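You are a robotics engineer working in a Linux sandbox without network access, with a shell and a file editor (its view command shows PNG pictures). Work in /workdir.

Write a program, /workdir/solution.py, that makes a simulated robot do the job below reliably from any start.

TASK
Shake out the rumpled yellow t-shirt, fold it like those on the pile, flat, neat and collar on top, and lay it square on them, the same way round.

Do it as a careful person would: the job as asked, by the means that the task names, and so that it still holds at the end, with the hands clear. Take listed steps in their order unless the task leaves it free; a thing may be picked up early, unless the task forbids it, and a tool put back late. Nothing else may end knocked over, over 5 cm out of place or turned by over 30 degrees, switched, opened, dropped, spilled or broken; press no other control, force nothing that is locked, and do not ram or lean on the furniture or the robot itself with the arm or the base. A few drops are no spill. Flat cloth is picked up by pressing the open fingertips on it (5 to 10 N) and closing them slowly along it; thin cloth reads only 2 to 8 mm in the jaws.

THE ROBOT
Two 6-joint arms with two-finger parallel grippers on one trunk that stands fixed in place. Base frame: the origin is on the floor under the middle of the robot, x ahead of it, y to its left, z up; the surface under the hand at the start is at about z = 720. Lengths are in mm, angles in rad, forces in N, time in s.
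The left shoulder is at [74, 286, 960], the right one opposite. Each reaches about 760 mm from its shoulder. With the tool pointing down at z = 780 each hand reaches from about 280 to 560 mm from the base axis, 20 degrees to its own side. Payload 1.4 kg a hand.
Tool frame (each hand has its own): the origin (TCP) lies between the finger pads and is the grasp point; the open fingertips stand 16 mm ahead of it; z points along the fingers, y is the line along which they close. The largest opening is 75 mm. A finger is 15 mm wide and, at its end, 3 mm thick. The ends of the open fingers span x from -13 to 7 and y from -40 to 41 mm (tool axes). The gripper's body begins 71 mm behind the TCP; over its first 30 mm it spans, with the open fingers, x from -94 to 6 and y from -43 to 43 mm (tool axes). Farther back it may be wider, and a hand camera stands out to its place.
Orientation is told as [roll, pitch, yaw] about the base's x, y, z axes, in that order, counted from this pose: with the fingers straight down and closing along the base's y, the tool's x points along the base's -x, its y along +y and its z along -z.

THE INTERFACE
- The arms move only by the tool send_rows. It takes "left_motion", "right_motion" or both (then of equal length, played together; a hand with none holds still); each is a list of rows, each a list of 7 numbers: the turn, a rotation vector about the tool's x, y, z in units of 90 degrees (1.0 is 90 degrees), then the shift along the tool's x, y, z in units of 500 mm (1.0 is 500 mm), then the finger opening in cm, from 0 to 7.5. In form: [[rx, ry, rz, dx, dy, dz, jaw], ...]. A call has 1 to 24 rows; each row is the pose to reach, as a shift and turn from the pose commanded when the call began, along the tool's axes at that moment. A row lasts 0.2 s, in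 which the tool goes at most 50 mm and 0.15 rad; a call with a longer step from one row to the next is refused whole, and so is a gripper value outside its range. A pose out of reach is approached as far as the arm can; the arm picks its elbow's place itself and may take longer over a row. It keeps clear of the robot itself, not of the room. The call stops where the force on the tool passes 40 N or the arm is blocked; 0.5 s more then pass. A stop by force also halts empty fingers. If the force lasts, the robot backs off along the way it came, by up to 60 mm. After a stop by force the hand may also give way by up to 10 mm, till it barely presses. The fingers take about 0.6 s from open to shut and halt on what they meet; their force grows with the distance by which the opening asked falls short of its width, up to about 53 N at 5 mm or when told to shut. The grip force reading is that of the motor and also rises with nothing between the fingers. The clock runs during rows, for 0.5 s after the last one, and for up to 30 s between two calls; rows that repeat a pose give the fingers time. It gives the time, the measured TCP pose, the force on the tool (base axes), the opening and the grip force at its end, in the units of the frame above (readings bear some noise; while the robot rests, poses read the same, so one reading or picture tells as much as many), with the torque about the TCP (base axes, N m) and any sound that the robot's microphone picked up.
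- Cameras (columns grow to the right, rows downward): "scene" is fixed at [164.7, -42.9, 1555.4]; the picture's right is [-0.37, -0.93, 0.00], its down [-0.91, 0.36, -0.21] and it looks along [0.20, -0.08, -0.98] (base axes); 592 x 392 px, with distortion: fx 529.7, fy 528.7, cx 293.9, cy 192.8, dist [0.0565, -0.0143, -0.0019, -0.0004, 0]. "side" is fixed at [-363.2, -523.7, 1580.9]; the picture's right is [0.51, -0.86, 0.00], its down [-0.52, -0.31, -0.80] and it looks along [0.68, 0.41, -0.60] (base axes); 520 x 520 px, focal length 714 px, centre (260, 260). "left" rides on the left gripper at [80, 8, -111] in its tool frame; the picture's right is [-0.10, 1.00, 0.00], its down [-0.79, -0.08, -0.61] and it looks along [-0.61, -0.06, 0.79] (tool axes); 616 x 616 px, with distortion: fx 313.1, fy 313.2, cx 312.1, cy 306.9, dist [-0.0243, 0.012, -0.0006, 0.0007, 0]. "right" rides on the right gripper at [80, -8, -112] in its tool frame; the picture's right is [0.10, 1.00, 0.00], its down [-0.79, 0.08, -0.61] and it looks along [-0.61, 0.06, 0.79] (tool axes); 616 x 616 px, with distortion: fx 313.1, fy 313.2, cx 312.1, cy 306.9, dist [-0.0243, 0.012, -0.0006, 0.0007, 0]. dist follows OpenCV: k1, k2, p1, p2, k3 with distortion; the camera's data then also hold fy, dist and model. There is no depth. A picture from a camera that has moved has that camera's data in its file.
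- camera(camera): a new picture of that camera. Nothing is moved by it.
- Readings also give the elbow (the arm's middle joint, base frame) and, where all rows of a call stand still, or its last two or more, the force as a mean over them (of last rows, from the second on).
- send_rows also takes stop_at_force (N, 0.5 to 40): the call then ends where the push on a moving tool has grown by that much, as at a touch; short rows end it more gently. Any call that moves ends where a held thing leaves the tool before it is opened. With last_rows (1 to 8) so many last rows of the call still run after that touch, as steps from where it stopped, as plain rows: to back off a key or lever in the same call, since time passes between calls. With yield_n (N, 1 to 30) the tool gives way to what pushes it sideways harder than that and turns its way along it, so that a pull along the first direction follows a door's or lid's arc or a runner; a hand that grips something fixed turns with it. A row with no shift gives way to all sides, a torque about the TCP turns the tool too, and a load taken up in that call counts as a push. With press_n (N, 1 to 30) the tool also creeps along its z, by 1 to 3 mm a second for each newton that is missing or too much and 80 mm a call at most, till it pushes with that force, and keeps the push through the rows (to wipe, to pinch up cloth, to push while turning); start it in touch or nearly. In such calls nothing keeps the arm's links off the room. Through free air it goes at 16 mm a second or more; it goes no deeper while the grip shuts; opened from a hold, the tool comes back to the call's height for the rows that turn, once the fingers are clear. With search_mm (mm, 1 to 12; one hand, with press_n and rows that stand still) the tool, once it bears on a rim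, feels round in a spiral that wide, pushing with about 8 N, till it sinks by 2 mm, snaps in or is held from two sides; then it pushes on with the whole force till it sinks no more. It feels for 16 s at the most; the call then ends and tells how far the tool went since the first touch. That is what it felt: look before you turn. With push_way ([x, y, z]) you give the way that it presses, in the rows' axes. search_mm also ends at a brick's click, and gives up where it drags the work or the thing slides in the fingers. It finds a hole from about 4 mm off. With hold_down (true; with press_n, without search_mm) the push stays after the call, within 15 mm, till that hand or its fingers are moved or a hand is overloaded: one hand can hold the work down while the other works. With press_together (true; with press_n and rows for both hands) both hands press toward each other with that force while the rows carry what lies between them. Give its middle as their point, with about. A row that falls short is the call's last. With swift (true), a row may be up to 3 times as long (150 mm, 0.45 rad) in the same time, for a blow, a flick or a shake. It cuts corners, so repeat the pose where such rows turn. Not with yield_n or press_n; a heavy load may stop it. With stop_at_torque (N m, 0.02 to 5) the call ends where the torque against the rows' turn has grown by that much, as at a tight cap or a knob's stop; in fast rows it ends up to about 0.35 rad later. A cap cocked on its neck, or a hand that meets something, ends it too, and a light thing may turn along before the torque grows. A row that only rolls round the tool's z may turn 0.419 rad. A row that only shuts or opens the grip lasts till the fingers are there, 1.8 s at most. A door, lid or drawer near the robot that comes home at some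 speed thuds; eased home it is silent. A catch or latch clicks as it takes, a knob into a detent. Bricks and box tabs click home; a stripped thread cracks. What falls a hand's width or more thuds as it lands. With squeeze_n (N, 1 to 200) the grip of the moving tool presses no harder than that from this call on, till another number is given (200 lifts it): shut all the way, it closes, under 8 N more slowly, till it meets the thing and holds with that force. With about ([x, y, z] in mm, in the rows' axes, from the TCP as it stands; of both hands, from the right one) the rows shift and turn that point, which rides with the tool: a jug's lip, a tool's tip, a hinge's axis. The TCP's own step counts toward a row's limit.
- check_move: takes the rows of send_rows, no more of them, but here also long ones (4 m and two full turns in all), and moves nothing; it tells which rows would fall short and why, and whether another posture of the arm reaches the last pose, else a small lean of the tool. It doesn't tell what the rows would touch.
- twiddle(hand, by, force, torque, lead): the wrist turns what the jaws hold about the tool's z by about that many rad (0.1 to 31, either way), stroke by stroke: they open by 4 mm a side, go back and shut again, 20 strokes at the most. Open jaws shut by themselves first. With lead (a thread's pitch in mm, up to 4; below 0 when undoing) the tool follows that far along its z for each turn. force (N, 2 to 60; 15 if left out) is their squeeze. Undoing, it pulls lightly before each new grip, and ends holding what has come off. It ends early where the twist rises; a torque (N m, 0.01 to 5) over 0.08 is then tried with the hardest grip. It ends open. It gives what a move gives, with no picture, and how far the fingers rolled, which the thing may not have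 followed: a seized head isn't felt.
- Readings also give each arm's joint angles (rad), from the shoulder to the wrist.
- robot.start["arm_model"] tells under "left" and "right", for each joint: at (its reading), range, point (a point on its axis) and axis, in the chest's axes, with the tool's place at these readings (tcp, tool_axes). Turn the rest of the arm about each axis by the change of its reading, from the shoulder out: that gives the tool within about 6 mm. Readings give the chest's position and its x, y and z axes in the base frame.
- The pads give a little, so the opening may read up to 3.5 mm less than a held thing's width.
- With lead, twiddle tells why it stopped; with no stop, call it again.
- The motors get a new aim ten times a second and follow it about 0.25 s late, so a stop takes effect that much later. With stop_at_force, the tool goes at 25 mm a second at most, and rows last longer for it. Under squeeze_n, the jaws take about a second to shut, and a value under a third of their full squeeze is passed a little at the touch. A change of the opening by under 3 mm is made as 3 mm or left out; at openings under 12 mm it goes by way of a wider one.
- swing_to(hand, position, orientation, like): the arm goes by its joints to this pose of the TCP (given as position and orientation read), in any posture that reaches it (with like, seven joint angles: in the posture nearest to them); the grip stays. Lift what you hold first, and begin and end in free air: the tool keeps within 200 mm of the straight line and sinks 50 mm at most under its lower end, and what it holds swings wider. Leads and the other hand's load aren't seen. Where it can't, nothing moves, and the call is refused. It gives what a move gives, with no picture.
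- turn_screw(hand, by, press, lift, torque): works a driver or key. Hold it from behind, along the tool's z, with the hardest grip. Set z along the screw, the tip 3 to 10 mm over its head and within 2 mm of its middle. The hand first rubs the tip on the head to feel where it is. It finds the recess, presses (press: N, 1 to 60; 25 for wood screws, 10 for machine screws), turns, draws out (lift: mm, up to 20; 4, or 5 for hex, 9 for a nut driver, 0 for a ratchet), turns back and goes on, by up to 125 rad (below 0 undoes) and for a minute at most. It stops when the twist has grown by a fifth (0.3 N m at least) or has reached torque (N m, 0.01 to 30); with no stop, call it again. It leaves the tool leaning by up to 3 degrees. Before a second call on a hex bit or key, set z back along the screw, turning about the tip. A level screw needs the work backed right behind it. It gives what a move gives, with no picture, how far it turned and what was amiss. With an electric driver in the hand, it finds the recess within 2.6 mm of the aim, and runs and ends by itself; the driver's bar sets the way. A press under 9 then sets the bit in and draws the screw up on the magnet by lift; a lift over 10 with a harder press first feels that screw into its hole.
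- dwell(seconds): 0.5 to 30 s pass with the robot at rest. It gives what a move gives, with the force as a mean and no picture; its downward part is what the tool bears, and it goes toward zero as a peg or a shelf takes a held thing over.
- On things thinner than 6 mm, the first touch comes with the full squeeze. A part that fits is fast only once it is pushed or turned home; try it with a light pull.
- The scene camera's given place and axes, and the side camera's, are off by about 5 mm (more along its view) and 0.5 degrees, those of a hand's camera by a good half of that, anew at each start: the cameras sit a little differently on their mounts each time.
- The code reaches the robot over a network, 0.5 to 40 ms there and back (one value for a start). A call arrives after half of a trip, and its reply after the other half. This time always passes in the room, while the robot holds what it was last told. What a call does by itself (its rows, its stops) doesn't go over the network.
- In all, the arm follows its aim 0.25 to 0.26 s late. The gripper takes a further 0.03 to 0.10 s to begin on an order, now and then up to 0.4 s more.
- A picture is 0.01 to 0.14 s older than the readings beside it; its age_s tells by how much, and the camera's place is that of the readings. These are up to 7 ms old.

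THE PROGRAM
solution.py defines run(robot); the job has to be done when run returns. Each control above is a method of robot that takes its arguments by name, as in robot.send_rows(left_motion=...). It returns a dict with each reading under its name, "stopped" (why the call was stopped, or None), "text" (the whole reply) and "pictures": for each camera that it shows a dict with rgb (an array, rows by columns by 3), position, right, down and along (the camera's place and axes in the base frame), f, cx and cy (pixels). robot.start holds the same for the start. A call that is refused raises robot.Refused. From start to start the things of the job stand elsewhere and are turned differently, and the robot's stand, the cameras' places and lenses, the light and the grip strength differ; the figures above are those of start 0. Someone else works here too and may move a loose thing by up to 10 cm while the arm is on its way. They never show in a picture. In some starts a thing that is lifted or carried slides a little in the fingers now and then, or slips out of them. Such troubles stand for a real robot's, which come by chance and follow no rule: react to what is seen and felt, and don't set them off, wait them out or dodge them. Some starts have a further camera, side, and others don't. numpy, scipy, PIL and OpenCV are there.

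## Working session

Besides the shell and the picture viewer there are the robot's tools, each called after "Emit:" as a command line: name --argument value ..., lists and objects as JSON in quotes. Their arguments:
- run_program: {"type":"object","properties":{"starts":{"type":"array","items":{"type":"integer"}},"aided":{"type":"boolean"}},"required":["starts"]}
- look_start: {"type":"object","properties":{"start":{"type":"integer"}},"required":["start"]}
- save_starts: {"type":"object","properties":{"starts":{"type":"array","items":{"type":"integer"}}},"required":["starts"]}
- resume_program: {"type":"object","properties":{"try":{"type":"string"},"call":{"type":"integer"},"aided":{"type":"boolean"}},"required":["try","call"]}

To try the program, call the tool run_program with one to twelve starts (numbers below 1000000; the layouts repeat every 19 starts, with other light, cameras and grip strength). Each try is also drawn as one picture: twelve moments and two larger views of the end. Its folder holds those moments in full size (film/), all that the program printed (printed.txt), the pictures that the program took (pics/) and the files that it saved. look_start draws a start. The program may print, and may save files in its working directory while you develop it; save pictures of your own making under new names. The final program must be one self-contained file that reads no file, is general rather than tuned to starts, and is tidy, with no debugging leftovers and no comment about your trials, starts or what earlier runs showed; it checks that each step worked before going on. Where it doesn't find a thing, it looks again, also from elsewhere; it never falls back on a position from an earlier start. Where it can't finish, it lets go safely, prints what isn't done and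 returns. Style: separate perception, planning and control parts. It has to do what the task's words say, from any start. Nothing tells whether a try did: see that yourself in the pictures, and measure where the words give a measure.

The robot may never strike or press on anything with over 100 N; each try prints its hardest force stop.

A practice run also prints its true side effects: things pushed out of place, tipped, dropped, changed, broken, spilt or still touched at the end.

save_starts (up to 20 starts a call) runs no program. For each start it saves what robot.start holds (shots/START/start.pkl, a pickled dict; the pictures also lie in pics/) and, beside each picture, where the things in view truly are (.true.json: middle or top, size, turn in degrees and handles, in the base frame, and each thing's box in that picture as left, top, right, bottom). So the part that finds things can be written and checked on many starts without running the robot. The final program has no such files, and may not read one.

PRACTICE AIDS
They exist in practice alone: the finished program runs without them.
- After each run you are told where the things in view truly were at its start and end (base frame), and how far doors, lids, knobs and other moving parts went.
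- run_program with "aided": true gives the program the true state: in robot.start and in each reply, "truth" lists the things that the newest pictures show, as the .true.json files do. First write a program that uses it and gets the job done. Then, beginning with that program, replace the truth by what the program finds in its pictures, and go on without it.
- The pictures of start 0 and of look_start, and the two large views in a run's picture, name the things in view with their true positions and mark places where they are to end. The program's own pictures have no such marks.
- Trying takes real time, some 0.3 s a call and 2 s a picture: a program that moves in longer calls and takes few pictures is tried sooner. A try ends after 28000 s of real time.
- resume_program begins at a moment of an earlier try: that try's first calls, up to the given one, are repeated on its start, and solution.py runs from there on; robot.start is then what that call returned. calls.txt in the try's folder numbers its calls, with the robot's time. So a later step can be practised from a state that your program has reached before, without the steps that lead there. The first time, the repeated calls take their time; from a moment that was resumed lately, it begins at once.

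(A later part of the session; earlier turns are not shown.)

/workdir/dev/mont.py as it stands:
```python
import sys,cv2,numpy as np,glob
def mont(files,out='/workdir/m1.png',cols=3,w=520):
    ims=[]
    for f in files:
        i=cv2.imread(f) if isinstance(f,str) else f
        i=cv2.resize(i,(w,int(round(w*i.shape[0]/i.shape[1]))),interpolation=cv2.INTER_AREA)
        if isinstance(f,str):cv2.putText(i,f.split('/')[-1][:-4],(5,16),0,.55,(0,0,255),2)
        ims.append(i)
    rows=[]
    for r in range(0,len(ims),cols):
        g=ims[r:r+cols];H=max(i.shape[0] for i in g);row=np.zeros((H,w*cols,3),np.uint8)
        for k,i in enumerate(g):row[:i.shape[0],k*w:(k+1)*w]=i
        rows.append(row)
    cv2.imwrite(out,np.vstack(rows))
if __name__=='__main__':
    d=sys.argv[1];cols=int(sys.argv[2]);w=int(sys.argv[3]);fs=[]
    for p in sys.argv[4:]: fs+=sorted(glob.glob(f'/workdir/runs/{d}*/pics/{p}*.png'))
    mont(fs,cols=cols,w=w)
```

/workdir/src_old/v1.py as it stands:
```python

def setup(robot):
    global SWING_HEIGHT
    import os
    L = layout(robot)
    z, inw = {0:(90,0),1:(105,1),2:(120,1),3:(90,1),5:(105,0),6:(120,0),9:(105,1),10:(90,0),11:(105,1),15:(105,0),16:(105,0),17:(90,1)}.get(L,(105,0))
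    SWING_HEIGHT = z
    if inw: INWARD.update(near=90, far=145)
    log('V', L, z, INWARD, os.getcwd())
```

```bash
cd /workdir/src; cat b_see.py z_dev.py v1.py; cat ../dev/st.py; nproc
```

```text
# ---------------------------------------------------------------- perception

CELL = 2.0
MAP_CORNER = np.array([100.0, -720.0])
MAP_XY = MAP_CORNER + CELL * np.stack(np.mgrid[:400, :720], -1)


def project(picture, points):
    """Pixel places of points in the base frame; -10 where the camera cannot see them."""
    rays = points - np.asarray(picture["position"])
    depth = np.maximum(rays @ picture["along"], 1e-3)
    x, y = rays @ picture["right"] / depth, rays @ picture["down"] / depth
    k1, k2, p1, p2, k3 = picture.get("dist", np.zeros(5))
    r2 = x * x + y * y
    radial = 1 + k1 * r2 + k2 * r2 ** 2 + k3 * r2 ** 3
    column = (x * radial + 2 * p1 * x * y + p2 * (r2 + 2 * x * x)) * picture["f"] + picture["cx"]
    row = (y * radial + 2 * p2 * x * y + p1 * (r2 + 2 * y * y)) * picture.get("fy", picture["f"]) + picture["cy"]
    return np.where((r2 < 2.2)[..., None], np.stack([column, row], -1), -10).astype(np.float32)


def opened(mask, size):
    return cv2.morphologyEx(mask.astype(np.uint8), cv2.MORPH_OPEN, np.ones((size, size))) > 0


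def raster(polygon):
    """The map cells inside a polygon on the table."""
    cells = np.round((polygon - MAP_CORNER)[:, ::-1] / CELL * 16).astype(np.int32)
    return cv2.fillPoly(np.zeros(MAP_XY.shape[:2], np.uint8), [cells], 1, shift=4) > 0


class TopView:
    """A picture drawn onto the table's plane and sorted into shirt cloth, flower print and bare table.

    In the first clear_rows of the picture, no part of the robot can hide the cloth.
    """

    def __init__(self, picture, clear_rows=0):
        self.eye = np.asarray(picture["position"], float)
        pixels = project(picture, np.dstack([MAP_XY, np.full(MAP_XY.shape[:2], TABLE_Z + 3.0)]))
        smooth = cv2.GaussianBlur(picture["rgb"].astype(np.float32), (0, 0), 0.7)
        self.rgb = cv2.remap(smooth, pixels[..., 0], pixels[..., 1], cv2.INTER_LINEAR)
        r, g, b = self.rgb.transpose(2, 0, 1)
        yellow = (r > 0.93 * g) & (g > 0.55 * r) & ((g - b > 0.36 * g + 6) | ((g > 240) & (g - b > 22)))
        yellow = opened(yellow, 3)
        purple = opened((b > 1.15 * g + 8) & (r > 1.04 * g + 3), 2)
        self.flower = purple & (ndimage.distance_transform_edt(~yellow) * CELL < 45)
        self.cloth = ndimage.binary_fill_holes(ndimage.binary_closing(yellow | self.flower, iterations=2))
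        self.table = opened((g > 1.14 * r + 3) & (g > 0.95 * b), 2) & ~self.cloth
        clear = (pixels > 2).all(-1) & (pixels[..., 0] < smooth.shape[1] - 3) & (pixels[..., 1] < clear_rows)
        self.bare = self.table | (clear & ~self.cloth)
        self.patches, count = ndimage.label(opened(self.cloth, 5))
        self.areas = np.bincount(self.patches.ravel(), minlength=count + 1) * CELL ** 2
        self.areas[0] = 0

    def apparent(self, xy, height):
        """Where a point this high over the table shows on the map."""
        return self.eye[:2] + (xy - self.eye[:2]) / (1 - height / (self.eye[2] - TABLE_Z))

    def points(self, mask, height=0):
        """The places of the masked cells, taken to be this high over the table."""
        return self.eye[:2] + (MAP_XY[mask] - self.eye[:2]) * (1 - height / (self.eye[2] - TABLE_Z))

    def large_patches(self):
        return [self.patches == label for label in np.nonzero(self.areas > 4000)[0]]

    def patch_near(self, xy):
        patches = self.large_patches()
        if not patches:
            raise Failed("no yellow cloth is in view")
        return min(patches, key=lambda patch: np.linalg.norm(MAP_XY[patch] - xy, axis=1).min())

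    def fit(self, cloth, shape, guess, steps, penalty=lambda p: 0, rim=0.0):
        """The parameters at which shape(parameters) has most cloth inside its edge and most table outside."""
        signs = self.bare.astype(np.float32) - cloth

        def cost(parameters):
            polygon = shape(parameters)
            wider = polygon + rim * (polygon - polygon.mean(0))
            return 2 * signs[raster(polygon)].sum() - signs[raster(wider)].sum() + penalty(parameters)

        for scale in (1, 0.4, 0.4):
            simplex = np.vstack([guess, guess + scale * np.diag(steps)])
            guess = optimize.minimize(cost, guess, method="Nelder-Mead",
                                      options=dict(initial_simplex=simplex, xatol=0.3, fatol=2, maxfev=300)).x
        return guess

    def misfit(self, cloth, polygon):
        """The share of a polygon's area on which the picture disagrees with it."""
        inside = raster(polygon)
        wrong = opened(inside & self.bare, 3).sum() + opened(cloth & ~inside, 3).sum()
        return wrong / inside.sum()


def convex(points):
    return cv2.convexHull(points.astype(np.float32))[:, 0].astype(float)


def silhouette(view, pile, corners=PILE_CORNERS):
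    return convex(view.apparent(pile.place(corners[:, :2]), corners[:, 2:]))


def cloth_beside(view, pile):
    """The largest piece of cloth that is not part of the pile."""
    gap = ndimage.distance_transform_edt(~raster(silhouette(view, pile))) * CELL
    pieces = [patch & (gap > 25) if (patch & (gap == 0)).sum() > 200 else patch for patch in view.large_patches()]
    labels, _ = ndimage.label(opened(np.any(pieces + [gap < 0], 0), 5))
    areas = np.bincount(labels.ravel())[1:] * CELL ** 2
    if areas.max(initial=0) < 8000:
        raise Failed("the shirt was not found")
    return labels == 1 + areas.argmax()


def fit_pile(view, cloth, corners=PILE_CORNERS, expected=None):
    """The frame of the pile's middle, the misfit, and the share of the pile that is in view."""
    def shape(p):
        return silhouette(view, Frame(*p), corners)

    guess = np.r_[view.points(cloth, PILE_HEIGHT / 2).mean(0), 0] if expected is None else np.r_[expected.origin, expected.yaw]
    best = view.fit(cloth, shape, guess, (25, 25, 10), rim=0.3)
    inside = raster(shape(best))
    near = ndimage.binary_dilation(inside, iterations=12)
    return Frame(*best), view.misfit(cloth & near, shape(best)), (inside & cloth).sum() / inside.sum()


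def flower_place(view, cloth, height=3):
    """The middle of the flower print, or None if too little of it shows."""
    petals = view.flower & cloth
    return view.points(petals, height).mean(0) if petals.sum() * CELL ** 2 > 1000 else None


class Lie:
    """How the shirt's body lies, front up: spread out, or with its hem half turned under."""

    def __init__(self, view, cloth, flower, halved):
        def frame(p):
            return Frame(*p[:3]).moved(-FLOWER_U)

        def shape(p):
            return view.apparent(frame(p).place(np.maximum(BODY, (p[3] * halved, -np.inf))), 6 * halved)

        guess = np.r_[flower, 0 if halved else bearing(flower - view.points(cloth).mean(0)), 205]
        best = view.fit(cloth, shape, guess, (12, 12, 8, 15), lambda p: 2 * np.sum((p[:2] - flower) ** 2))
        self.halved, self.frame, self.near_edge = halved, frame(best), best[3] * halved
        sleeves = np.any([raster(self.frame.place(SLEEVE_ROOM * (1, side))) for side in (1, -1)], 0)
        self.misfit, self.flower = view.misfit(cloth & ~sleeves, shape(best)), self.frame.local(flower)


def read_lie(view, cloth):
    """The stage of folding that explains the picture, or None if the shirt is rumpled."""
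    flower = flower_place(view, cloth, 8)
    if flower is None:
        return None
    lies = [Lie(view, cloth, flower, halved) for halved in (False, True)]
    lies = [lie for lie in lies if lie.misfit < 0.08 and (not lie.halved or 170 < lie.near_edge < 240)]
    return min(lies, key=lambda lie: lie.misfit, default=None)


def fit_outline(view, cloth):
    """The frame in which the open shirt's outline covers the cloth best, the misfit, and 1 if the front is up, else -1."""
    middle, flower = MAP_XY[cloth].mean(0), flower_place(view, cloth, 8)

    def frame(p):
        return Frame(*p).moved(-MIDDLE_U)

    def shape(p):
        return frame(p).place(OUTLINE)

    def off_flower(p):
        return 0 if flower is None else np.sum((frame(p).at(FLOWER_U) - flower) ** 2)

    def rank(p):
        return view.misfit(cloth, shape(p)) + off_flower(p) / 40000

    guesses = sorted((np.r_[middle, yaw] for yaw in range(0, 360, 15)), key=rank)[:4]
    best = min((view.fit(cloth, shape, guess, (25, 25, 10), off_flower) for guess in guesses), key=rank)
    return frame(best), rank(best), -1 if flower is None else 1


def corners_of(cloth):
    """Places just inside the corners of the cloth's outline, each with how pointed the corner is (0 to 1)."""
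    points, corners = MAP_XY[cloth], []
    for tip in cv2.approxPolyDP(convex(points).astype(np.float32), 10, True)[:, 0]:
        distance = np.linalg.norm(points - tip, axis=1)
        corners.append((points[distance < 55].mean(0), 1 - (distance < 90).sum() * CELL ** 2 / (np.pi * 90 ** 2 / 2)))
    return corners


def nearest_on(cloth, xy):
    """The nearest place that is well inside the cloth."""
    inner = MAP_XY[ndimage.distance_transform_edt(cloth) * CELL > 22]
    return inner[np.linalg.norm(inner - xy, axis=1).argmin()]


class Packet:
    """The folded shirt on the pile, measured in the pile's frame."""

    def __init__(self, view, cloth, pile):
        uv = pile.local(view.points(opened(cloth, 3), PACKET_HEIGHT))
        self.corners = np.vstack([PILE_CORNERS, np.insert(convex(uv), 2, PACKET_HEIGHT, axis=1)])
        self.low, self.high = uv.min(0), uv.max(0)
        flower = flower_place(view, cloth, PACKET_HEIGHT + 6)
        self.flower = None if flower is None else pile.local(flower)
        self.sides = [(uv[part, 1].max(), uv[part, 1].min()) for part in (uv[:, 0] < -60, np.abs(uv[:, 0]) < 30, uv[:, 0] > 50)]


def has_moved(cloth, now):
    """Whether cloth that was seen before shows as bare table now."""
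    return opened(cloth & now.table, 4).sum() > 0.025 * cloth.sum()



# ======================= development harness (not part of the final program)
import builtins, time, traceback, functools
_log = open('log.txt', 'w'); _T0 = time.time(); _N = [0]; _STEP = ['start']
def log(*a):
    s = ' '.join(' '.join(str(x) for x in a).replace('. ', ' ').replace('.]', ']').split()).replace('[ ', '[')
    builtins.print(s, file=_log); _log.flush()
def print(*a): builtins.print(*a); log('PRINT', *a)
Frame.__repr__ = lambda s: f'F({s.origin[0]:.0f},{s.origin[1]:.0f},{s.yaw:.1f})'
if 'Lie' in globals(): Lie.__repr__ = lambda s: f'Lie{int(s.halved)} {s.frame} e{s.near_edge:.0f} m{s.misfit:.3f} fl{s.flower.round()}'
class _Robot:
    def __init__(s, r): s._r = r; s.start = r.start; s.Refused = r.Refused
    def __getattr__(s, k):
        f = getattr(s._r, k)
        def g(**a):
            r = f(**a); _N[0] += 1
            if k == 'camera':
                t = r.get('truth') or []
                sh = [x for x in t if x['name'] == 'yellow t-shirt']; pl = [x for x in t if x['name'].startswith('folded')]
                log('PIC', _N[0], a['camera'], _STEP[-1], *(str([v for q, v in x.items() if q in ('centre', 'top_z', 'own_corners', 'neck', 'yaw')]).replace('.0', '').replace(', ', ',') for x in sh + pl))
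            elif k == 'check_move':
                if 'short' in r['text']: log('  chk', r['text'][:140])
            else:
                ex = [l for l in r['text'].split('\n') if not l.startswith(('left_', 'right_', 'chest', 'time', 'left joints', 'right joints', 'stops so far'))]
                if ex: log('  !', _N[0], *([np.round(r[h+'_wrist_force']) for h in HANDS] if r.get('stopped') else []), ' '.join(ex).replace('hand out of reach, approached as far as the arm can', '')[:200])
            return r
        return g
def _say(s, tag, hs=HANDS):
    l = s.reply; o = f"  [{_N[0]}] t={l['time']:.0f} {tag}"
    for h in hs:
        c, y, ln = s.state(h)
        o += f" |{h[0]} {s.tip(h).round()} y{y:.0f} l{ln.round()} d{(s.tip(h)-c).round()} F{np.round(l[h+'_wrist_force'])} w{l[h+'_grip_width']} {l[h+'_finger_force']:.0f}"
    log(o)
def _after(cls, name, fn):
    f = getattr(cls, name)
    def g(s, *a, **k):
        r = f(s, *a, **k); fn(s, r, *a, **k); return r
    setattr(cls, name, g)
_after(Arms, 'press', lambda s, r, h, *a: _say(s, 'press', [h]))
_after(Arms, 'rise', lambda s, r, h, *a: _say(s, 'rose', [h]))
_after(Arms, 'move', lambda s, r, ways, **k: _say(s, 'mv') if len(ways) == 2 and s.holding else None)
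def _step(name):
    f = getattr(Job, name)
    def g(s, *a, **k):
        _STEP.append(name); log('>', _N[0], name, *[x for x in a if not isinstance(x, (np.ndarray, TopView, dict, list))], 'real', round(time.time() - _T0))
        try: return f(s, *a, **k)
        except Failed as e: log('FAILED', name, e); raise
        finally: _STEP.pop()
    setattr(Job, name, g)
for _n in list(vars(Job)):
    if _n in ('find_pile', 'see_shirt', 'spread', 'hang_and_lay', 'shake_and_halve', 'fold_right', 'fold_left', 'check_packet', 'slide_pile', 'fetch_pile', 'return_pile'): _step(_n)
def _logged(name, fmt):
    f = globals()[name]
    def g(*a, **k):
        r = f(*a, **k); log('  =', name, fmt(r)); return r
    globals()[name] = g
_logged('fit_pile', lambda r: f'{r[0]} m{r[1]:.3f} s{r[2]:.2f}'); _logged('read_lie', str); _logged('has_moved', str)
_P = Packet.__init__
def _pi(s, *a): _P(s, *a); log('  = packet', s.low.round(), s.high.round(), 'fl', s.flower if s.flower is None else s.flower.round(), 'sides', np.round(s.sides).tolist())
Packet.__init__ = _pi
_after(Arms, 'move', lambda s, r, ways, **k: log('  z', round(s.tip('right')[2] - 720), round(s.reply['right_wrist_force'][1])) if _STEP[-1] == 'slide_pile' and k.get('step') in (15, 20) else None)
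_logged('fit_outline', lambda r: f'{r[0]} m{r[1]:.2f} face{r[2]}'); _logged('edge_grasp', lambda r: r and ({h: p.round() for h, p in r[0].items()}, r[1])); _logged('corner_grasp', lambda r: {h: p.round() for h, p in r.items()})
_after(Job, 'refine_pile', lambda s, r, v: log('  = refined_pile', s.pile))
_run = run
def run(robot):
    if 'setup' in globals(): setup(robot)
    try: _run(_Robot(robot))
    except Exception: log(traceback.format_exc()); raise
    r = _Robot(robot); _STEP.append('end')
    for c in robot.start['pictures']:
        if c in ('scene', 'side'): r.camera(camera=c)

def setup(robot):
    import os
    s = int(os.getcwd().split('_start')[-1])
    globals().update(VARS.get(s, {})); log('V', s, VARS.get(s))
VARS = {s: dict(STEPS=3) for s in range(18, 2000, 19)}
import glob,re,sys
from cam import *
from mont import mont
# st.py run cols w what... ; H halved lie, R after right fold, P packet, N every see_shirt, E end
ims=[];w=int(sys.argv[3])
for r in sorted(glob.glob('/workdir/runs/'+sys.argv[1]),key=lambda r:(r.split('_start')[0],int(r.split('start')[-1]))):
    L=open(r+'/log.txt').read().split('\n');ii=[i for i,l in enumerate(L) if l.startswith('PIC') and ' scene ' in l]
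    fs=sorted(glob.glob(r+'/pics/*scene.png'));fs=fs[len(fs)-len(ii):];name=r.split('start')[-1]
    for what in sys.argv[4:]:
        got=[]
        for i,f in zip(ii,fs):
            nx=' '.join(L[i+1:i+2]);im=None
            pl=[l for l in L[:i] if 'fit_pile' in l]
            c=[float(x) for x in re.search(r'F\((.*?)\)',pl[-1])[1].split(',')] if pl else None
            if what in 'HG' and ('Lie1' in nx or 'lie None' in nx) or what=='N' and 'see_shirt' in L[i] or what=='X' and 'lie None' in nx:
                Y=(-330,350) if what!='H' else (-230,350)
                im=top(load(f),z=728,y=Y,x=(150,730) if what in 'NX' else (230,600),mm=(Y[1]-Y[0])/w,grid=False)
            if what=='P' and 'packet' in nx or what=='R' and 'on pile' in nx:
                Y=(c[1]-150,c[1]+150) if what=='P' else (c[1]-150,c[1]+320);k=w/(Y[1]-Y[0])
                im=top(load(f),z=780,y=Y,x=(int(c[0])-150,int(c[0])+150),mm=1/k,grid=False);a=np.radians(c[2])
                P=np.array([(-114,-94),(114,-94),(114,94),(-114,94)])@np.array([[np.cos(a),np.sin(a)],[-np.sin(a),np.cos(a)]])
                cv2.polylines(im,[(np.c_[Y[1]-c[1]-P[:,1],150-P[:,0]]*k).astype(np.int32)],True,(255,255,255))
            if im is not None: cv2.putText(im,name+' '+what,(3,im.shape[0]-6),0,.5,(255,255,255),1);got.append(im)
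        if what=='H':got=got[:1]
        if what=='G':got=got[1:2]
        ims+=got or ([np.zeros((20,w,3),np.uint8)] if len(sys.argv)>5 else [])
mont(ims,cols=int(sys.argv[2]),w=w)
2
```

View /workdir/start0/pics/000_scene.png

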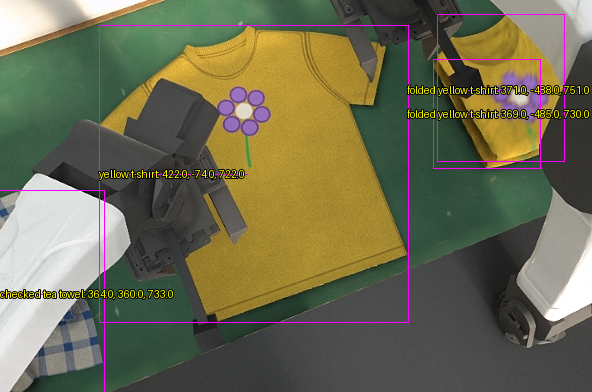

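```bash
cd /workdir/dev; python3 st.py '022_*' 6 260 P; cp ../m1.png ../m2.png; python3 st.py '024_*' 6 300 R P; ls ../runs | tail -40 | tr '\n' ' '
```

```text
019_start158 019_start159 019_start161 020_start156 020_start160 020_start162 020_start163 020_start164 020_start169 021_start165 021_start166 021_start167 021_start168 021_start171 021_start172 022_start173 022_start174 022_start175 022_start176 022_start177 022_start178 022_start179 022_start180 022_start181 022_start182 022_start183 022_start184 024_start170 024_start185 024_start186 024_start187 024_start188 024_start189 024_start190 024_start191 024_start192 024_start196 024_start200 024_start208 025_start1 
```

View /workdir/m2.png

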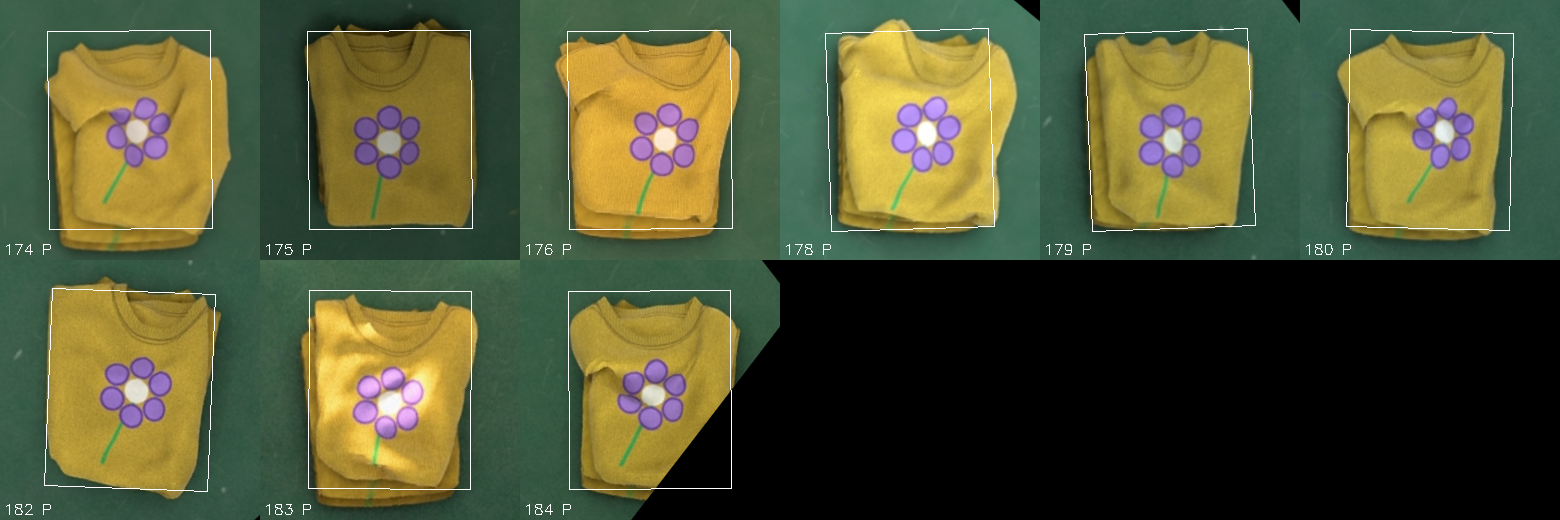

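View /workdir/m1.png

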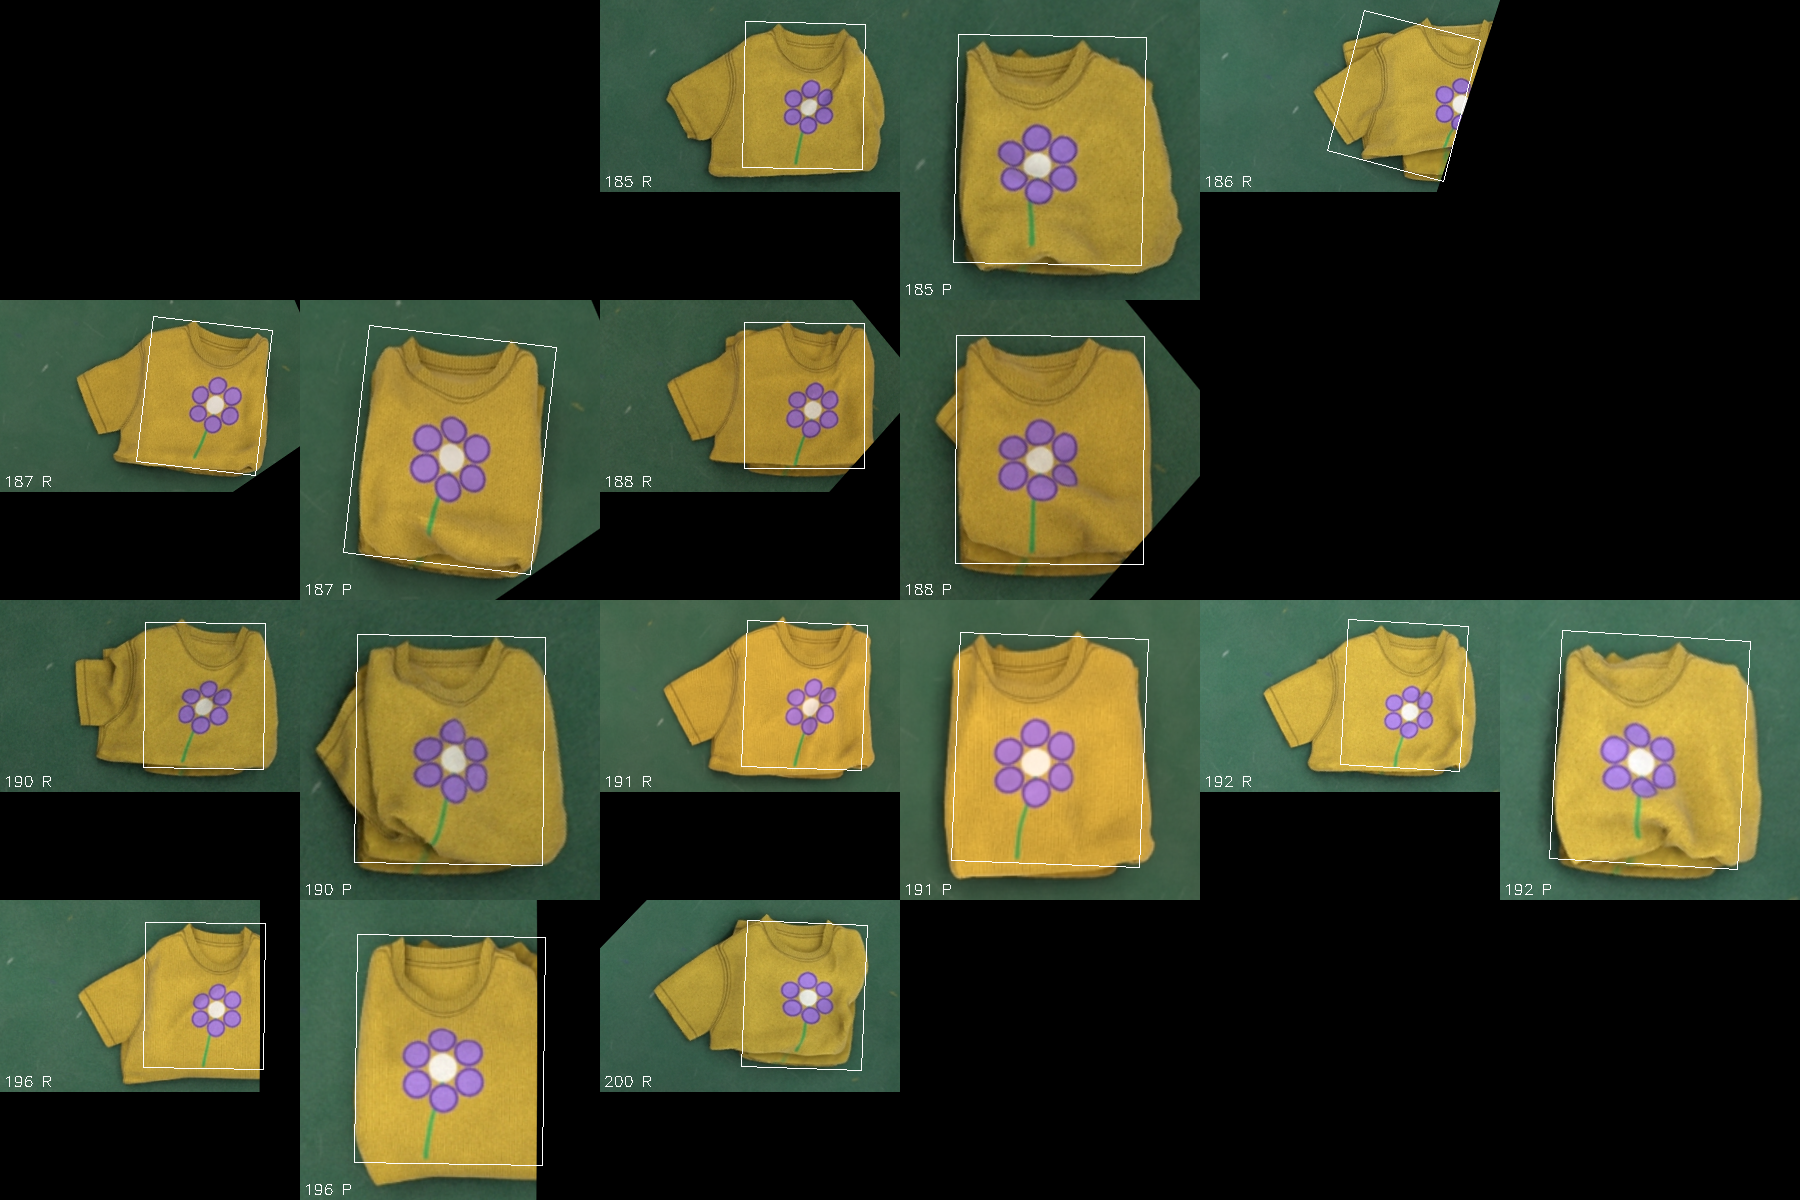

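```bash
cd /workdir; cat src/x4.py; cat runs/025_start1/log.txt | cut -c1-220 | head -40; grep -v "  z " runs/024_start191/log.txt | cut -c1-230 | sed -n 1,70p
```

```text
def _run(robot):
    arms = Arms(robot); arms.park()
    def ok(L, R):
        m = {}
        for h, (t, y, l) in (('left', L), ('right', R)):
            t = np.array(t, float); l = feasible_lean(h, t, y, l); m[h + '_motion'] = arms.rows(h, [tool_pose(h, t + [0, 150 * SIDE[h], 0], y, feasible_lean(h, t + [0, 150 * SIDE[h], 0], y, l)), tool_pose(h, t, y, l)])
        tx = robot._r.check_move(**m)['text']
        return '.' if 'short' not in tx else 'X' if 'itself' in tx or 'other' in tx or 'robot' in tx else 'r', tx
    P = [(-20, 6), (-20, 135), (-70, 210), (-170, 150), (-250, 70), (-250, 340)]
    last = ''
    for span in (125, 147):
      for yl, ll, yr, lr in [(0, (-12, 42), 0, (8, -4)), (0, (-30, 0), 0, (8, 0)), (0, (-30, 12), 0, (8, -4)), (0, (-22, 20), 0, (8, -4)), (0, (-15, 25), 0, (8, -12)), (-30, (0, 0), -30, (0, 0)), (-40, (0, 0), -40, (0, 0)),
                           (-20, (-15, 6), -20, (8, -3)), (-20, (-22, 8), -20, (8, -3)), (-30, (-15, 8), -30, (6, -3)), (0, (-15, 10), -30, (6, -3)), (0, (-15, 0), 40, (6, 3)), (-90, (0, 0), 90, (0, 0)), (-90, (0, 0), -90, (0, 0))]:
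        o = ''
        for y, h in P:
            c, tx = ok(((335, y, 720 + h), yl, ll), ((335 + span + 50 * (yl == -90), y, 720 + h), yr, lr)); o += c
            if c != '.': last = tx
        builtins.print(span, yl, ll, yr, lr, o)
    builtins.print(last[:400])
    for yl in (0, -25, -90): builtins.print([feasible_lean('left', np.array([335., y, 720 + h]), yl, (-20 * (yl > -90), 0)).tolist() for y, h in P])
    for yr in (0, -25, 90, -90): builtins.print([feasible_lean('right', np.array([490., y, 720 + h]), yr, (8 * (abs(yr) < 90), 0)).tolist() for y, h in P])
PIC 2 scene end [[421,15,722],728,[[183,172,722],[197,-161,722],[546,-232,722],[525,272,723]],[624,23,722]] [[371,-388,751],-89] [[369,-385,730],-91]
PIC 3 side end [[421,15,722],728,[[183,172,722],[197,-161,722],[546,-232,722],[525,272,723]],[624,23,722]] [[371,-388,751],-89] [[369,-385,730],-91]
V 191 None
> 1 find_pile real 3
PIC 3 right find_pile [[421,15,722],728,[[183,172,722],[197,-161,722],[546,-232,722],[525,272,723]],[624,23,722]] [[371,-388,751],-89] [[369,-385,730],-91]
= fit_pile F(361,-381,2.6) m0.015 s0.92
= fit_pile F(453,-109,-15.8) m0.061 s0.17
> 3 see_shirt real 7
PIC 4 scene see_shirt [[421,15,722],728,[[183,172,722],[197,-161,722],[546,-232,722],[525,272,723]],[624,23,722]] [[371,-388,751],-89] [[369,-385,730],-91]
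= read_lie Lie0 F(194,1,3.8) e0 m0.008 fl[306 -0]
> 4 shake_and_halve Lie0 F(194,1,3.8) e0 m0.008 fl[306 -0] real 9
PIC 6 scene shake_and_halve [[421,15,722],728,[[183,172,722],[197,-161,722],[546,-232,722],[525,272,723]],[624,23,722]] [[371,-388,751],-89] [[369,-385,730],-91]
= has_moved False
[8] t=9 press |l [392 155 723] y-86 l[-0 -0] d[2 0 -1] F[-2 -0 7] w44.8 0
[10] t=12 rose |l [391 156 732] y-86 l[-0 -0] d[1 1 0] F[2 -0 -1] w3.5 55
[13] t=18 press |r [409 -124 722] y94 l[0 -0] d[1 0 -2] F[-1 -1 7] w45.1 0
[15] t=21 rose |r [409 -126 730] y94 l[0 -0] d[0 -1 0] F[1 0 -1] w2.9 55
[16] t=26 mv |l [638 200 989] y-90 l[-32 6] d[-2 -3 -1] F[5 -1 1] w3.5 55 |r [634 -84 993] y90 l[-36 -18] d[-6 -1 3] F[1 1 0] w2.9 55
[17] t=30 mv |l [308 201 740] y-90 l[-0 -0] d[3 -2 2] F[2 -0 -1] w3.5 55 |r [308 -82 739] y90 l[-0 -0] d[3 1 1] F[1 2 -1] w2.9 55
> 19 see_shirt real 744
PIC 20 scene see_shirt [[388,62,727],751,[[458,230,723],[471,-96,721],[412,-105,721],[409,238,721]],[516,62,722]] [[371,-388,751],-89] [[369,-385,730],-91]
= read_lie Lie1 F(83,55,1.6) e199 m0.006 fl[306 -0]
> 20 fetch_pile Lie1 F(83,55,1.6) e199 m0.006 fl[306 -0] real 747
PIC 22 right fetch_pile [[388,62,727],751,[[458,230,723],[471,-96,721],[412,-105,721],[409,238,721]],[516,62,722]] [[371,-388,751],-89] [[369,-385,730],-91]
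= fit_pile F(382,-385,4.3) m0.031 s0.35
> 22 slide_pile F(415,-180,0.0) real 754
PIC 24 right slide_pile [[388,62,727],751,[[458,230,723],[471,-96,721],[412,-105,721],[409,238,721]],[516,62,722]] [[371,-388,751],-89] [[369,-385,730],-91]
= fit_pile F(365,-380,4.5) m0.010 s0.35
z 8 0
z 9 -2
z 9 -2
z 9 -1
PIC 32 right slide_pile [[388,62,727],751,[[458,230,723],[471,-96,721],[412,-105,721],[409,238,721]],[516,62,722]] [[400,-291,751],-95] [[393,-295,730],-95]
= fit_pile F(392,-280,0.4) m0.015 s0.37
z 8 -2
z 8 0
z 9 0
z 9 -1
PIC 40 right slide_pile [[389,66,728],763,[[457,230,723],[467,-92,722],[414,-81,723],[409,238,721]],[516,63,722]] [[416,-188,751],-95] [[409,-192,730],-95]
= fit_pile F(404,-179,0.7) m0.016 s0.37
> 40 see_shirt real 830
PIC 42 scene see_shirt [[389,66,728],763,[[457,230,723],[467,-92,722],[414,-81,723],[409,238,721]],[516,63,722]] [[416,-188,751],-95] [[409,-192,730],-95]
= read_lie Lie1 F(83,57,2.1) e199 m0.008 fl[306 -5]
= fit_pile F(415,-190,-2.3) m0.132 s0.99
= refined_pile F(413,-184,-2.3)
> 42 fold_right Lie1 F(83,57,2.1) e199 m0.008 fl[306 -5] real 835
PIC 44 scene fold_right [[389,66,728],763,[[457,230,723],[467,-92,722],[414,-81,723],[409,238,721]],[516,63,722]] [[416,-188,751],-95] [[409,-192,730],-95]
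= has_moved False
[47] t=68 press |l [341 -34 725] y2 l[-0 -0] d[-0 1 -3] F[-1 1 8] w52.2 0
[49] t=74 rose |l [340 -36 729] y2 l[-0 -0] d[-0 -1 0] F[1 -1 0] w7.0 28
[53] t=81 press |r [469 -13 726] y2 l[-4 -0] d[-2 -1 -2] F[-5 -2 4] w51.5 0
[55] t=88 rose |r [469 -9 732] y2 l[-4 -0] d[-2 3 0] F[5 3 -1] w7.0 22
[56] t=89 mv |l [339 -18 851] y2 l[-12 42] d[-1 2 -4] F[0 -0 -1] w6.7 26 |r [470 -1 854] y2 l[-4 -12] d[-1 -3 -1] F[4 3 -0] w7.0 22
[57] t=92 mv |l [345 -269 793] y-2 l[-12 42] d[4 5 5] F[-1 4 1] w6.7 26 |r [470 -243 788] y-2 l[8 -4] d[-3 2 -0] F[1 1 -0] w7.0 22
> 61 fold_left Lie1 F(83,57,2.1) e199 m0.008 fl[306 -5] real 1592
PIC 62 scene fold_left [[397,-172,762],806,[[482,-55,722],[465,-210,763],[408,-148,763],[448,23,722]],[519,-206,763]] [[416,-188,751],-95] [[409,-192,730],-95]
PRINT on pile [-11 -15]
[65] t=105 press |l [345 -114 768] y-2 l[-3 0] d[-0 -2 -6] F[-2 4 5] w51.5 0
[67] t=112 rose |l [343 -111 779] y-2 l[-3 0] d[-2 2 -0] F[-2 3 -0] w6.7 22
[72] t=120 press |r [480 -130 766] y-2 l[6 0] d[-1 -0 -8] F[2 1 5] w51.8 0
[74] t=126 rose |r [478 -130 771] y-2 l[6 0] d[-2 -0 0] F[-5 -1 0] w5.1 15
[75] t=128 mv |l [340 -224 912] y-2 l[-12 42] d[0 3 2] F[-2 3 -1] w6.4 19 |r [476 -246 907] y-2 l[-0 -4] d[-0 -1 -3] F[2 -0 1] w4.8 15
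[76] t=131 mv |l [343 -107 796] y-2 l[-12 42] d[0 0 6] F[0 -0 -0] w6.4 19 |r [476 -129 791] y-2 l[6 -4] d[-2 -4 1] F[3 2 -0] w5.1 15
> 80 check_packet real 2506
PIC 81 scene check_packet [[392,-183,774],803,[[448,-187,776],[468,-208,763],[407,-152,762],[406,-164,766]],[515,-167,763]] [[417,-193,751],-92] [[410,-193,730],-93]
= packet [-130 -110] [118 100] fl [-12 13] sides [[99.0, -110.0], [99.0, -104.0], [96.0, -92.0]]
> 81 return_pile real 2508
> 81 slide_pile F(382,-385,4.3) real 2508
PIC 83 right slide_pile [[392,-183,774],803,[[448,-187,776],[468,-208,763],[407,-152,762],[406,-164,766]],[515,-167,763]] [[417,-193,751],-92] [[410,-193,730],-93]
= fit_pile F(414,-188,-0.1) m0.020 s0.34
z 2 0
z 11 3
```

```bash
cd /workdir; cat runs/025_start1/printed.txt | cut -c1-200 | head -50; which gcc cc g++ clang; python3 -c "import mujoco" 2>&1; python3 -c "import numba" 2>&1; cat src/fake.py
```

```text
125 0 (-12, 42) 0 (8, -4) ......
125 0 (-30, 0) 0 (8, 0) ...X.X
125 0 (-30, 12) 0 (8, -4) .....X
125 0 (-22, 20) 0 (8, -4) ......
125 0 (-15, 25) 0 (8, -12) ......
125 -30 (0, 0) -30 (0, 0) ..X...
125 -40 (0, 0) -40 (0, 0) XXX...
125 -20 (-15, 6) -20 (8, -3) ..XX..
125 -20 (-22, 8) -20 (8, -3) ...X..
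125 -30 (-15, 8) -30 (6, -3) ..X...
125 0 (-15, 10) -30 (6, -3) ......
125 0 (-15, 0) 40 (6, 3) ..XX..
125 -90 (0, 0) 90 (0, 0) .XXX..
125 -90 (0, 0) -90 (0, 0) ..X...
147 0 (-12, 42) 0 (8, -4) ......
147 0 (-30, 0) 0 (8, 0) ....XX
147 0 (-30, 12) 0 (8, -4) ...XXX
147 0 (-22, 20) 0 (8, -4) ...X..
147 0 (-15, 25) 0 (8, -12) ......
147 -30 (0, 0) -30 (0, 0) XXX...
147 -40 (0, 0) -40 (0, 0) X.X...
147 -20 (-15, 6) -20 (8, -3) ..XX..
147 -20 (-22, 8) -20 (8, -3) ...X..
147 -30 (-15, 8) -30 (6, -3) ...X..
147 0 (-15, 10) -30 (6, -3) ...X..
147 0 (-15, 0) 40 (6, 3) .XXX..
147 -90 (0, 0) 90 (0, 0) .XX..X
147 -90 (0, 0) -90 (0, 0) ..XX.X
left hand would fall short: row 2 (row 2: the arm would meet the other arm; short by 14.0 mm and 0.0 rad; another posture of the arm reaches the last pose)
right hand would fall short: row 2 (row 2: the arm would meet the other arm; short by 10.0 mm and 0.0 rad; another posture of the arm reaches the last pose)
[[-20.0, 0.0], [-20.0, 0.0], [-20.0, 0.0], [-24.0, 4.0], [-26.0, 16.0], [-36.0, 36.0]]
[[-20.0, 0.0], [-20.0, 0.0], [-20.0, 0.0], [-24.0, 8.0], [-30.0, 18.0], [-38.0, 38.0]]
[[0.0, 0.0], [0.0, 0.0], [-6.0, 4.0], [-10.0, 16.0], [-12.0, 28.0], [-22.0, 48.0]]
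[[-2.0, -8.0], [-8.0, -8.0], [-10.0, -8.0], [2.0, -4.0], [8.0, 0.0], [-22.0, -8.0]]
[[0.0, -6.0], [-6.0, -6.0], [-8.0, -6.0], [2.0, 0.0], [8.0, 0.0], [-22.0, 0.0]]
[[-4.0, 0.0], [-6.0, -6.0], [-8.0, -4.0], [0.0, 0.0], [0.0, 0.0], [-18.0, 0.0]]
[[0.0, 0.0], [0.0, 0.0], [-2.0, -2.0], [0.0, 0.0], [0.0, 0.0], [-16.0, -6.0]]
Traceback (most recent call last):
  File "<string>", line 1, in <module>
    import numba
ModuleNotFoundError: No module named 'numba'
import sys,os,pickle,numpy as np,cv2
os.makedirs('/tmp/fk_start1',exist_ok=True);os.chdir('/tmp/fk_start1')
G={};exec(open('/workdir/solution.py').read(),G);globals().update({k:G[k] for k in('Frame','Rotation','FINGERS_DOWN','BODY','HANDS')})
class R:
    class Refused(Exception):pass
    def __init__(s,hem=(190,-64,-2),pile=(371,-488,0)):
        s.start=pickle.load(open('/workdir/shots/0/start.pkl','rb'));s.st=dict(s.start);s.shirt=Frame(*hem);s.folds=0;s.pile=Frame(*pile);s.held={};s.rel=0;s.on=False
    def pose(s,h):return np.array(s.st[h+'_position'],float),Rotation.from_euler('xyz',s.st[h+'_orientation']).as_matrix()@FINGERS_DOWN
    def check_move(s,**k):return dict(text='every row is in reach')
    def dwell(s,**k):return dict(s.st)
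    def send_rows(s,**k):
        n=0
        for h in HANDS:
            rows=k.get(h+'_motion')
            if not rows:continue
            assert 1<=len(rows)<=24 and (n in(0,len(rows)));n=len(rows);p,Q=s.pose(h);pp,QQ=p,Q;m=3 if k.get('swift') else 1
            for r in rows:
                assert 0<=r[6]<=7.5
                a=p+Q@np.array(r[3:6])*500;A=Q@Rotation.from_rotvec(np.array(r[:3])*np.pi/2).as_matrix()
                assert np.linalg.norm(a-pp)<=50*m and Rotation.from_matrix(A@QQ.T).magnitude()<=.15*m,(a,pp)
                t=a+16*A[:,2];mg=G['pose_margin'](h,t,A)
                if mg<-6:print('margin',h,t.round(),round(float(mg)))
                if h=='right' and t[2]<745 and r[6]>7:
                    u,v=s.pile.local(t[:2])
                    if abs(u)<115 and abs(v)<94:s.pile=Frame(*(s.pile.origin+(a-pp)[:2]),0)
                pp,QQ=a,A
            s.st[h+'_position']=list(a);s.st[h+'_orientation']=list(Rotation.from_matrix(A@FINGERS_DOWN).as_euler('xyz'))
            if r[6]==0:s.held.setdefault(h,t)
            elif h in s.held:
                t0=s.held.pop(h);s.rel+=1
                if s.rel%2==0:
                    s.folds+=1;s.shirt=Frame(88,60,0);s.on=s.folds>1;s.st['f']=s.folds
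            s.st[h+'_grip_width']=r[6]*10 or 3.5;s.st[h+'_wrist_force']=[0,0,8 if 'press_n' in k else 0]
        s.st['time']+=.2*n+.5;s.st.update(stopped=None,text='time: 1');return dict(s.st)
    def camera(s,camera):
        c=dict(s.start['pictures'][camera]);c['dist']=np.zeros(5)
        if camera in HANDS:
            p,Q=s.pose(camera);c.update(position=p+Q@[80,-8,-112],right=Q@[.1,1,0],down=Q@[-.79,.08,-.61],along=Q@[-.61,.06,.79])
        H,W=c['rgb'].shape[:2];im=np.zeros((H,W,3),np.uint8);im[:]=(50,110,75)
        def poly(P,z,col):
            P=np.vstack([np.linspace(a,b,8) for a,b in zip(P,np.roll(P,-1,0))]);q=G['project'](c,np.c_[P,np.full(len(P),720+z)]);q=q[q[:,0]!=-10]
            if len(q)>2:cv2.fillPoly(im,[q.round().astype(np.int32)],col)
        def fl(p,z):poly(p+38*np.c_[np.cos(np.arange(12)*.52),np.sin(np.arange(12)*.52)],z,(170,110,200))
        Yc=(200,160,40)
        if not s.on:poly(s.shirt.place(np.maximum(BODY,(205*s.folds,-999))),3,Yc);fl(s.shirt.at(309),3)
        for z in range(8,60 if s.on else 40,7):poly(s.pile.place([(-114,94),(92,94),(112,55),(112,-55),(92,-94),(-114,-94)]),z,Yc)
        fl(s.pile.at(-10),z);c['rgb']=im
        return dict(s.st,pictures={camera:c})
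if __name__=='__main__':
    r=R(*eval(sys.argv[1])) if len(sys.argv)>1 else R();G['run'](r);print(r.pile,r.st['time'])which: no gcc in (/usr/local/sbin:/usr/local/bin:/usr/sbin:/usr/bin:/sbin:/bin)
which: no cc in (/usr/local/sbin:/usr/local/bin:/usr/sbin:/usr/bin:/sbin:/bin)
which: no g++ in (/usr/local/sbin:/usr/local/bin:/usr/sbin:/usr/bin:/sbin:/bin)
which: no clang in (/usr/local/sbin:/usr/local/bin:/usr/sbin:/usr/bin:/sbin:/bin)
```

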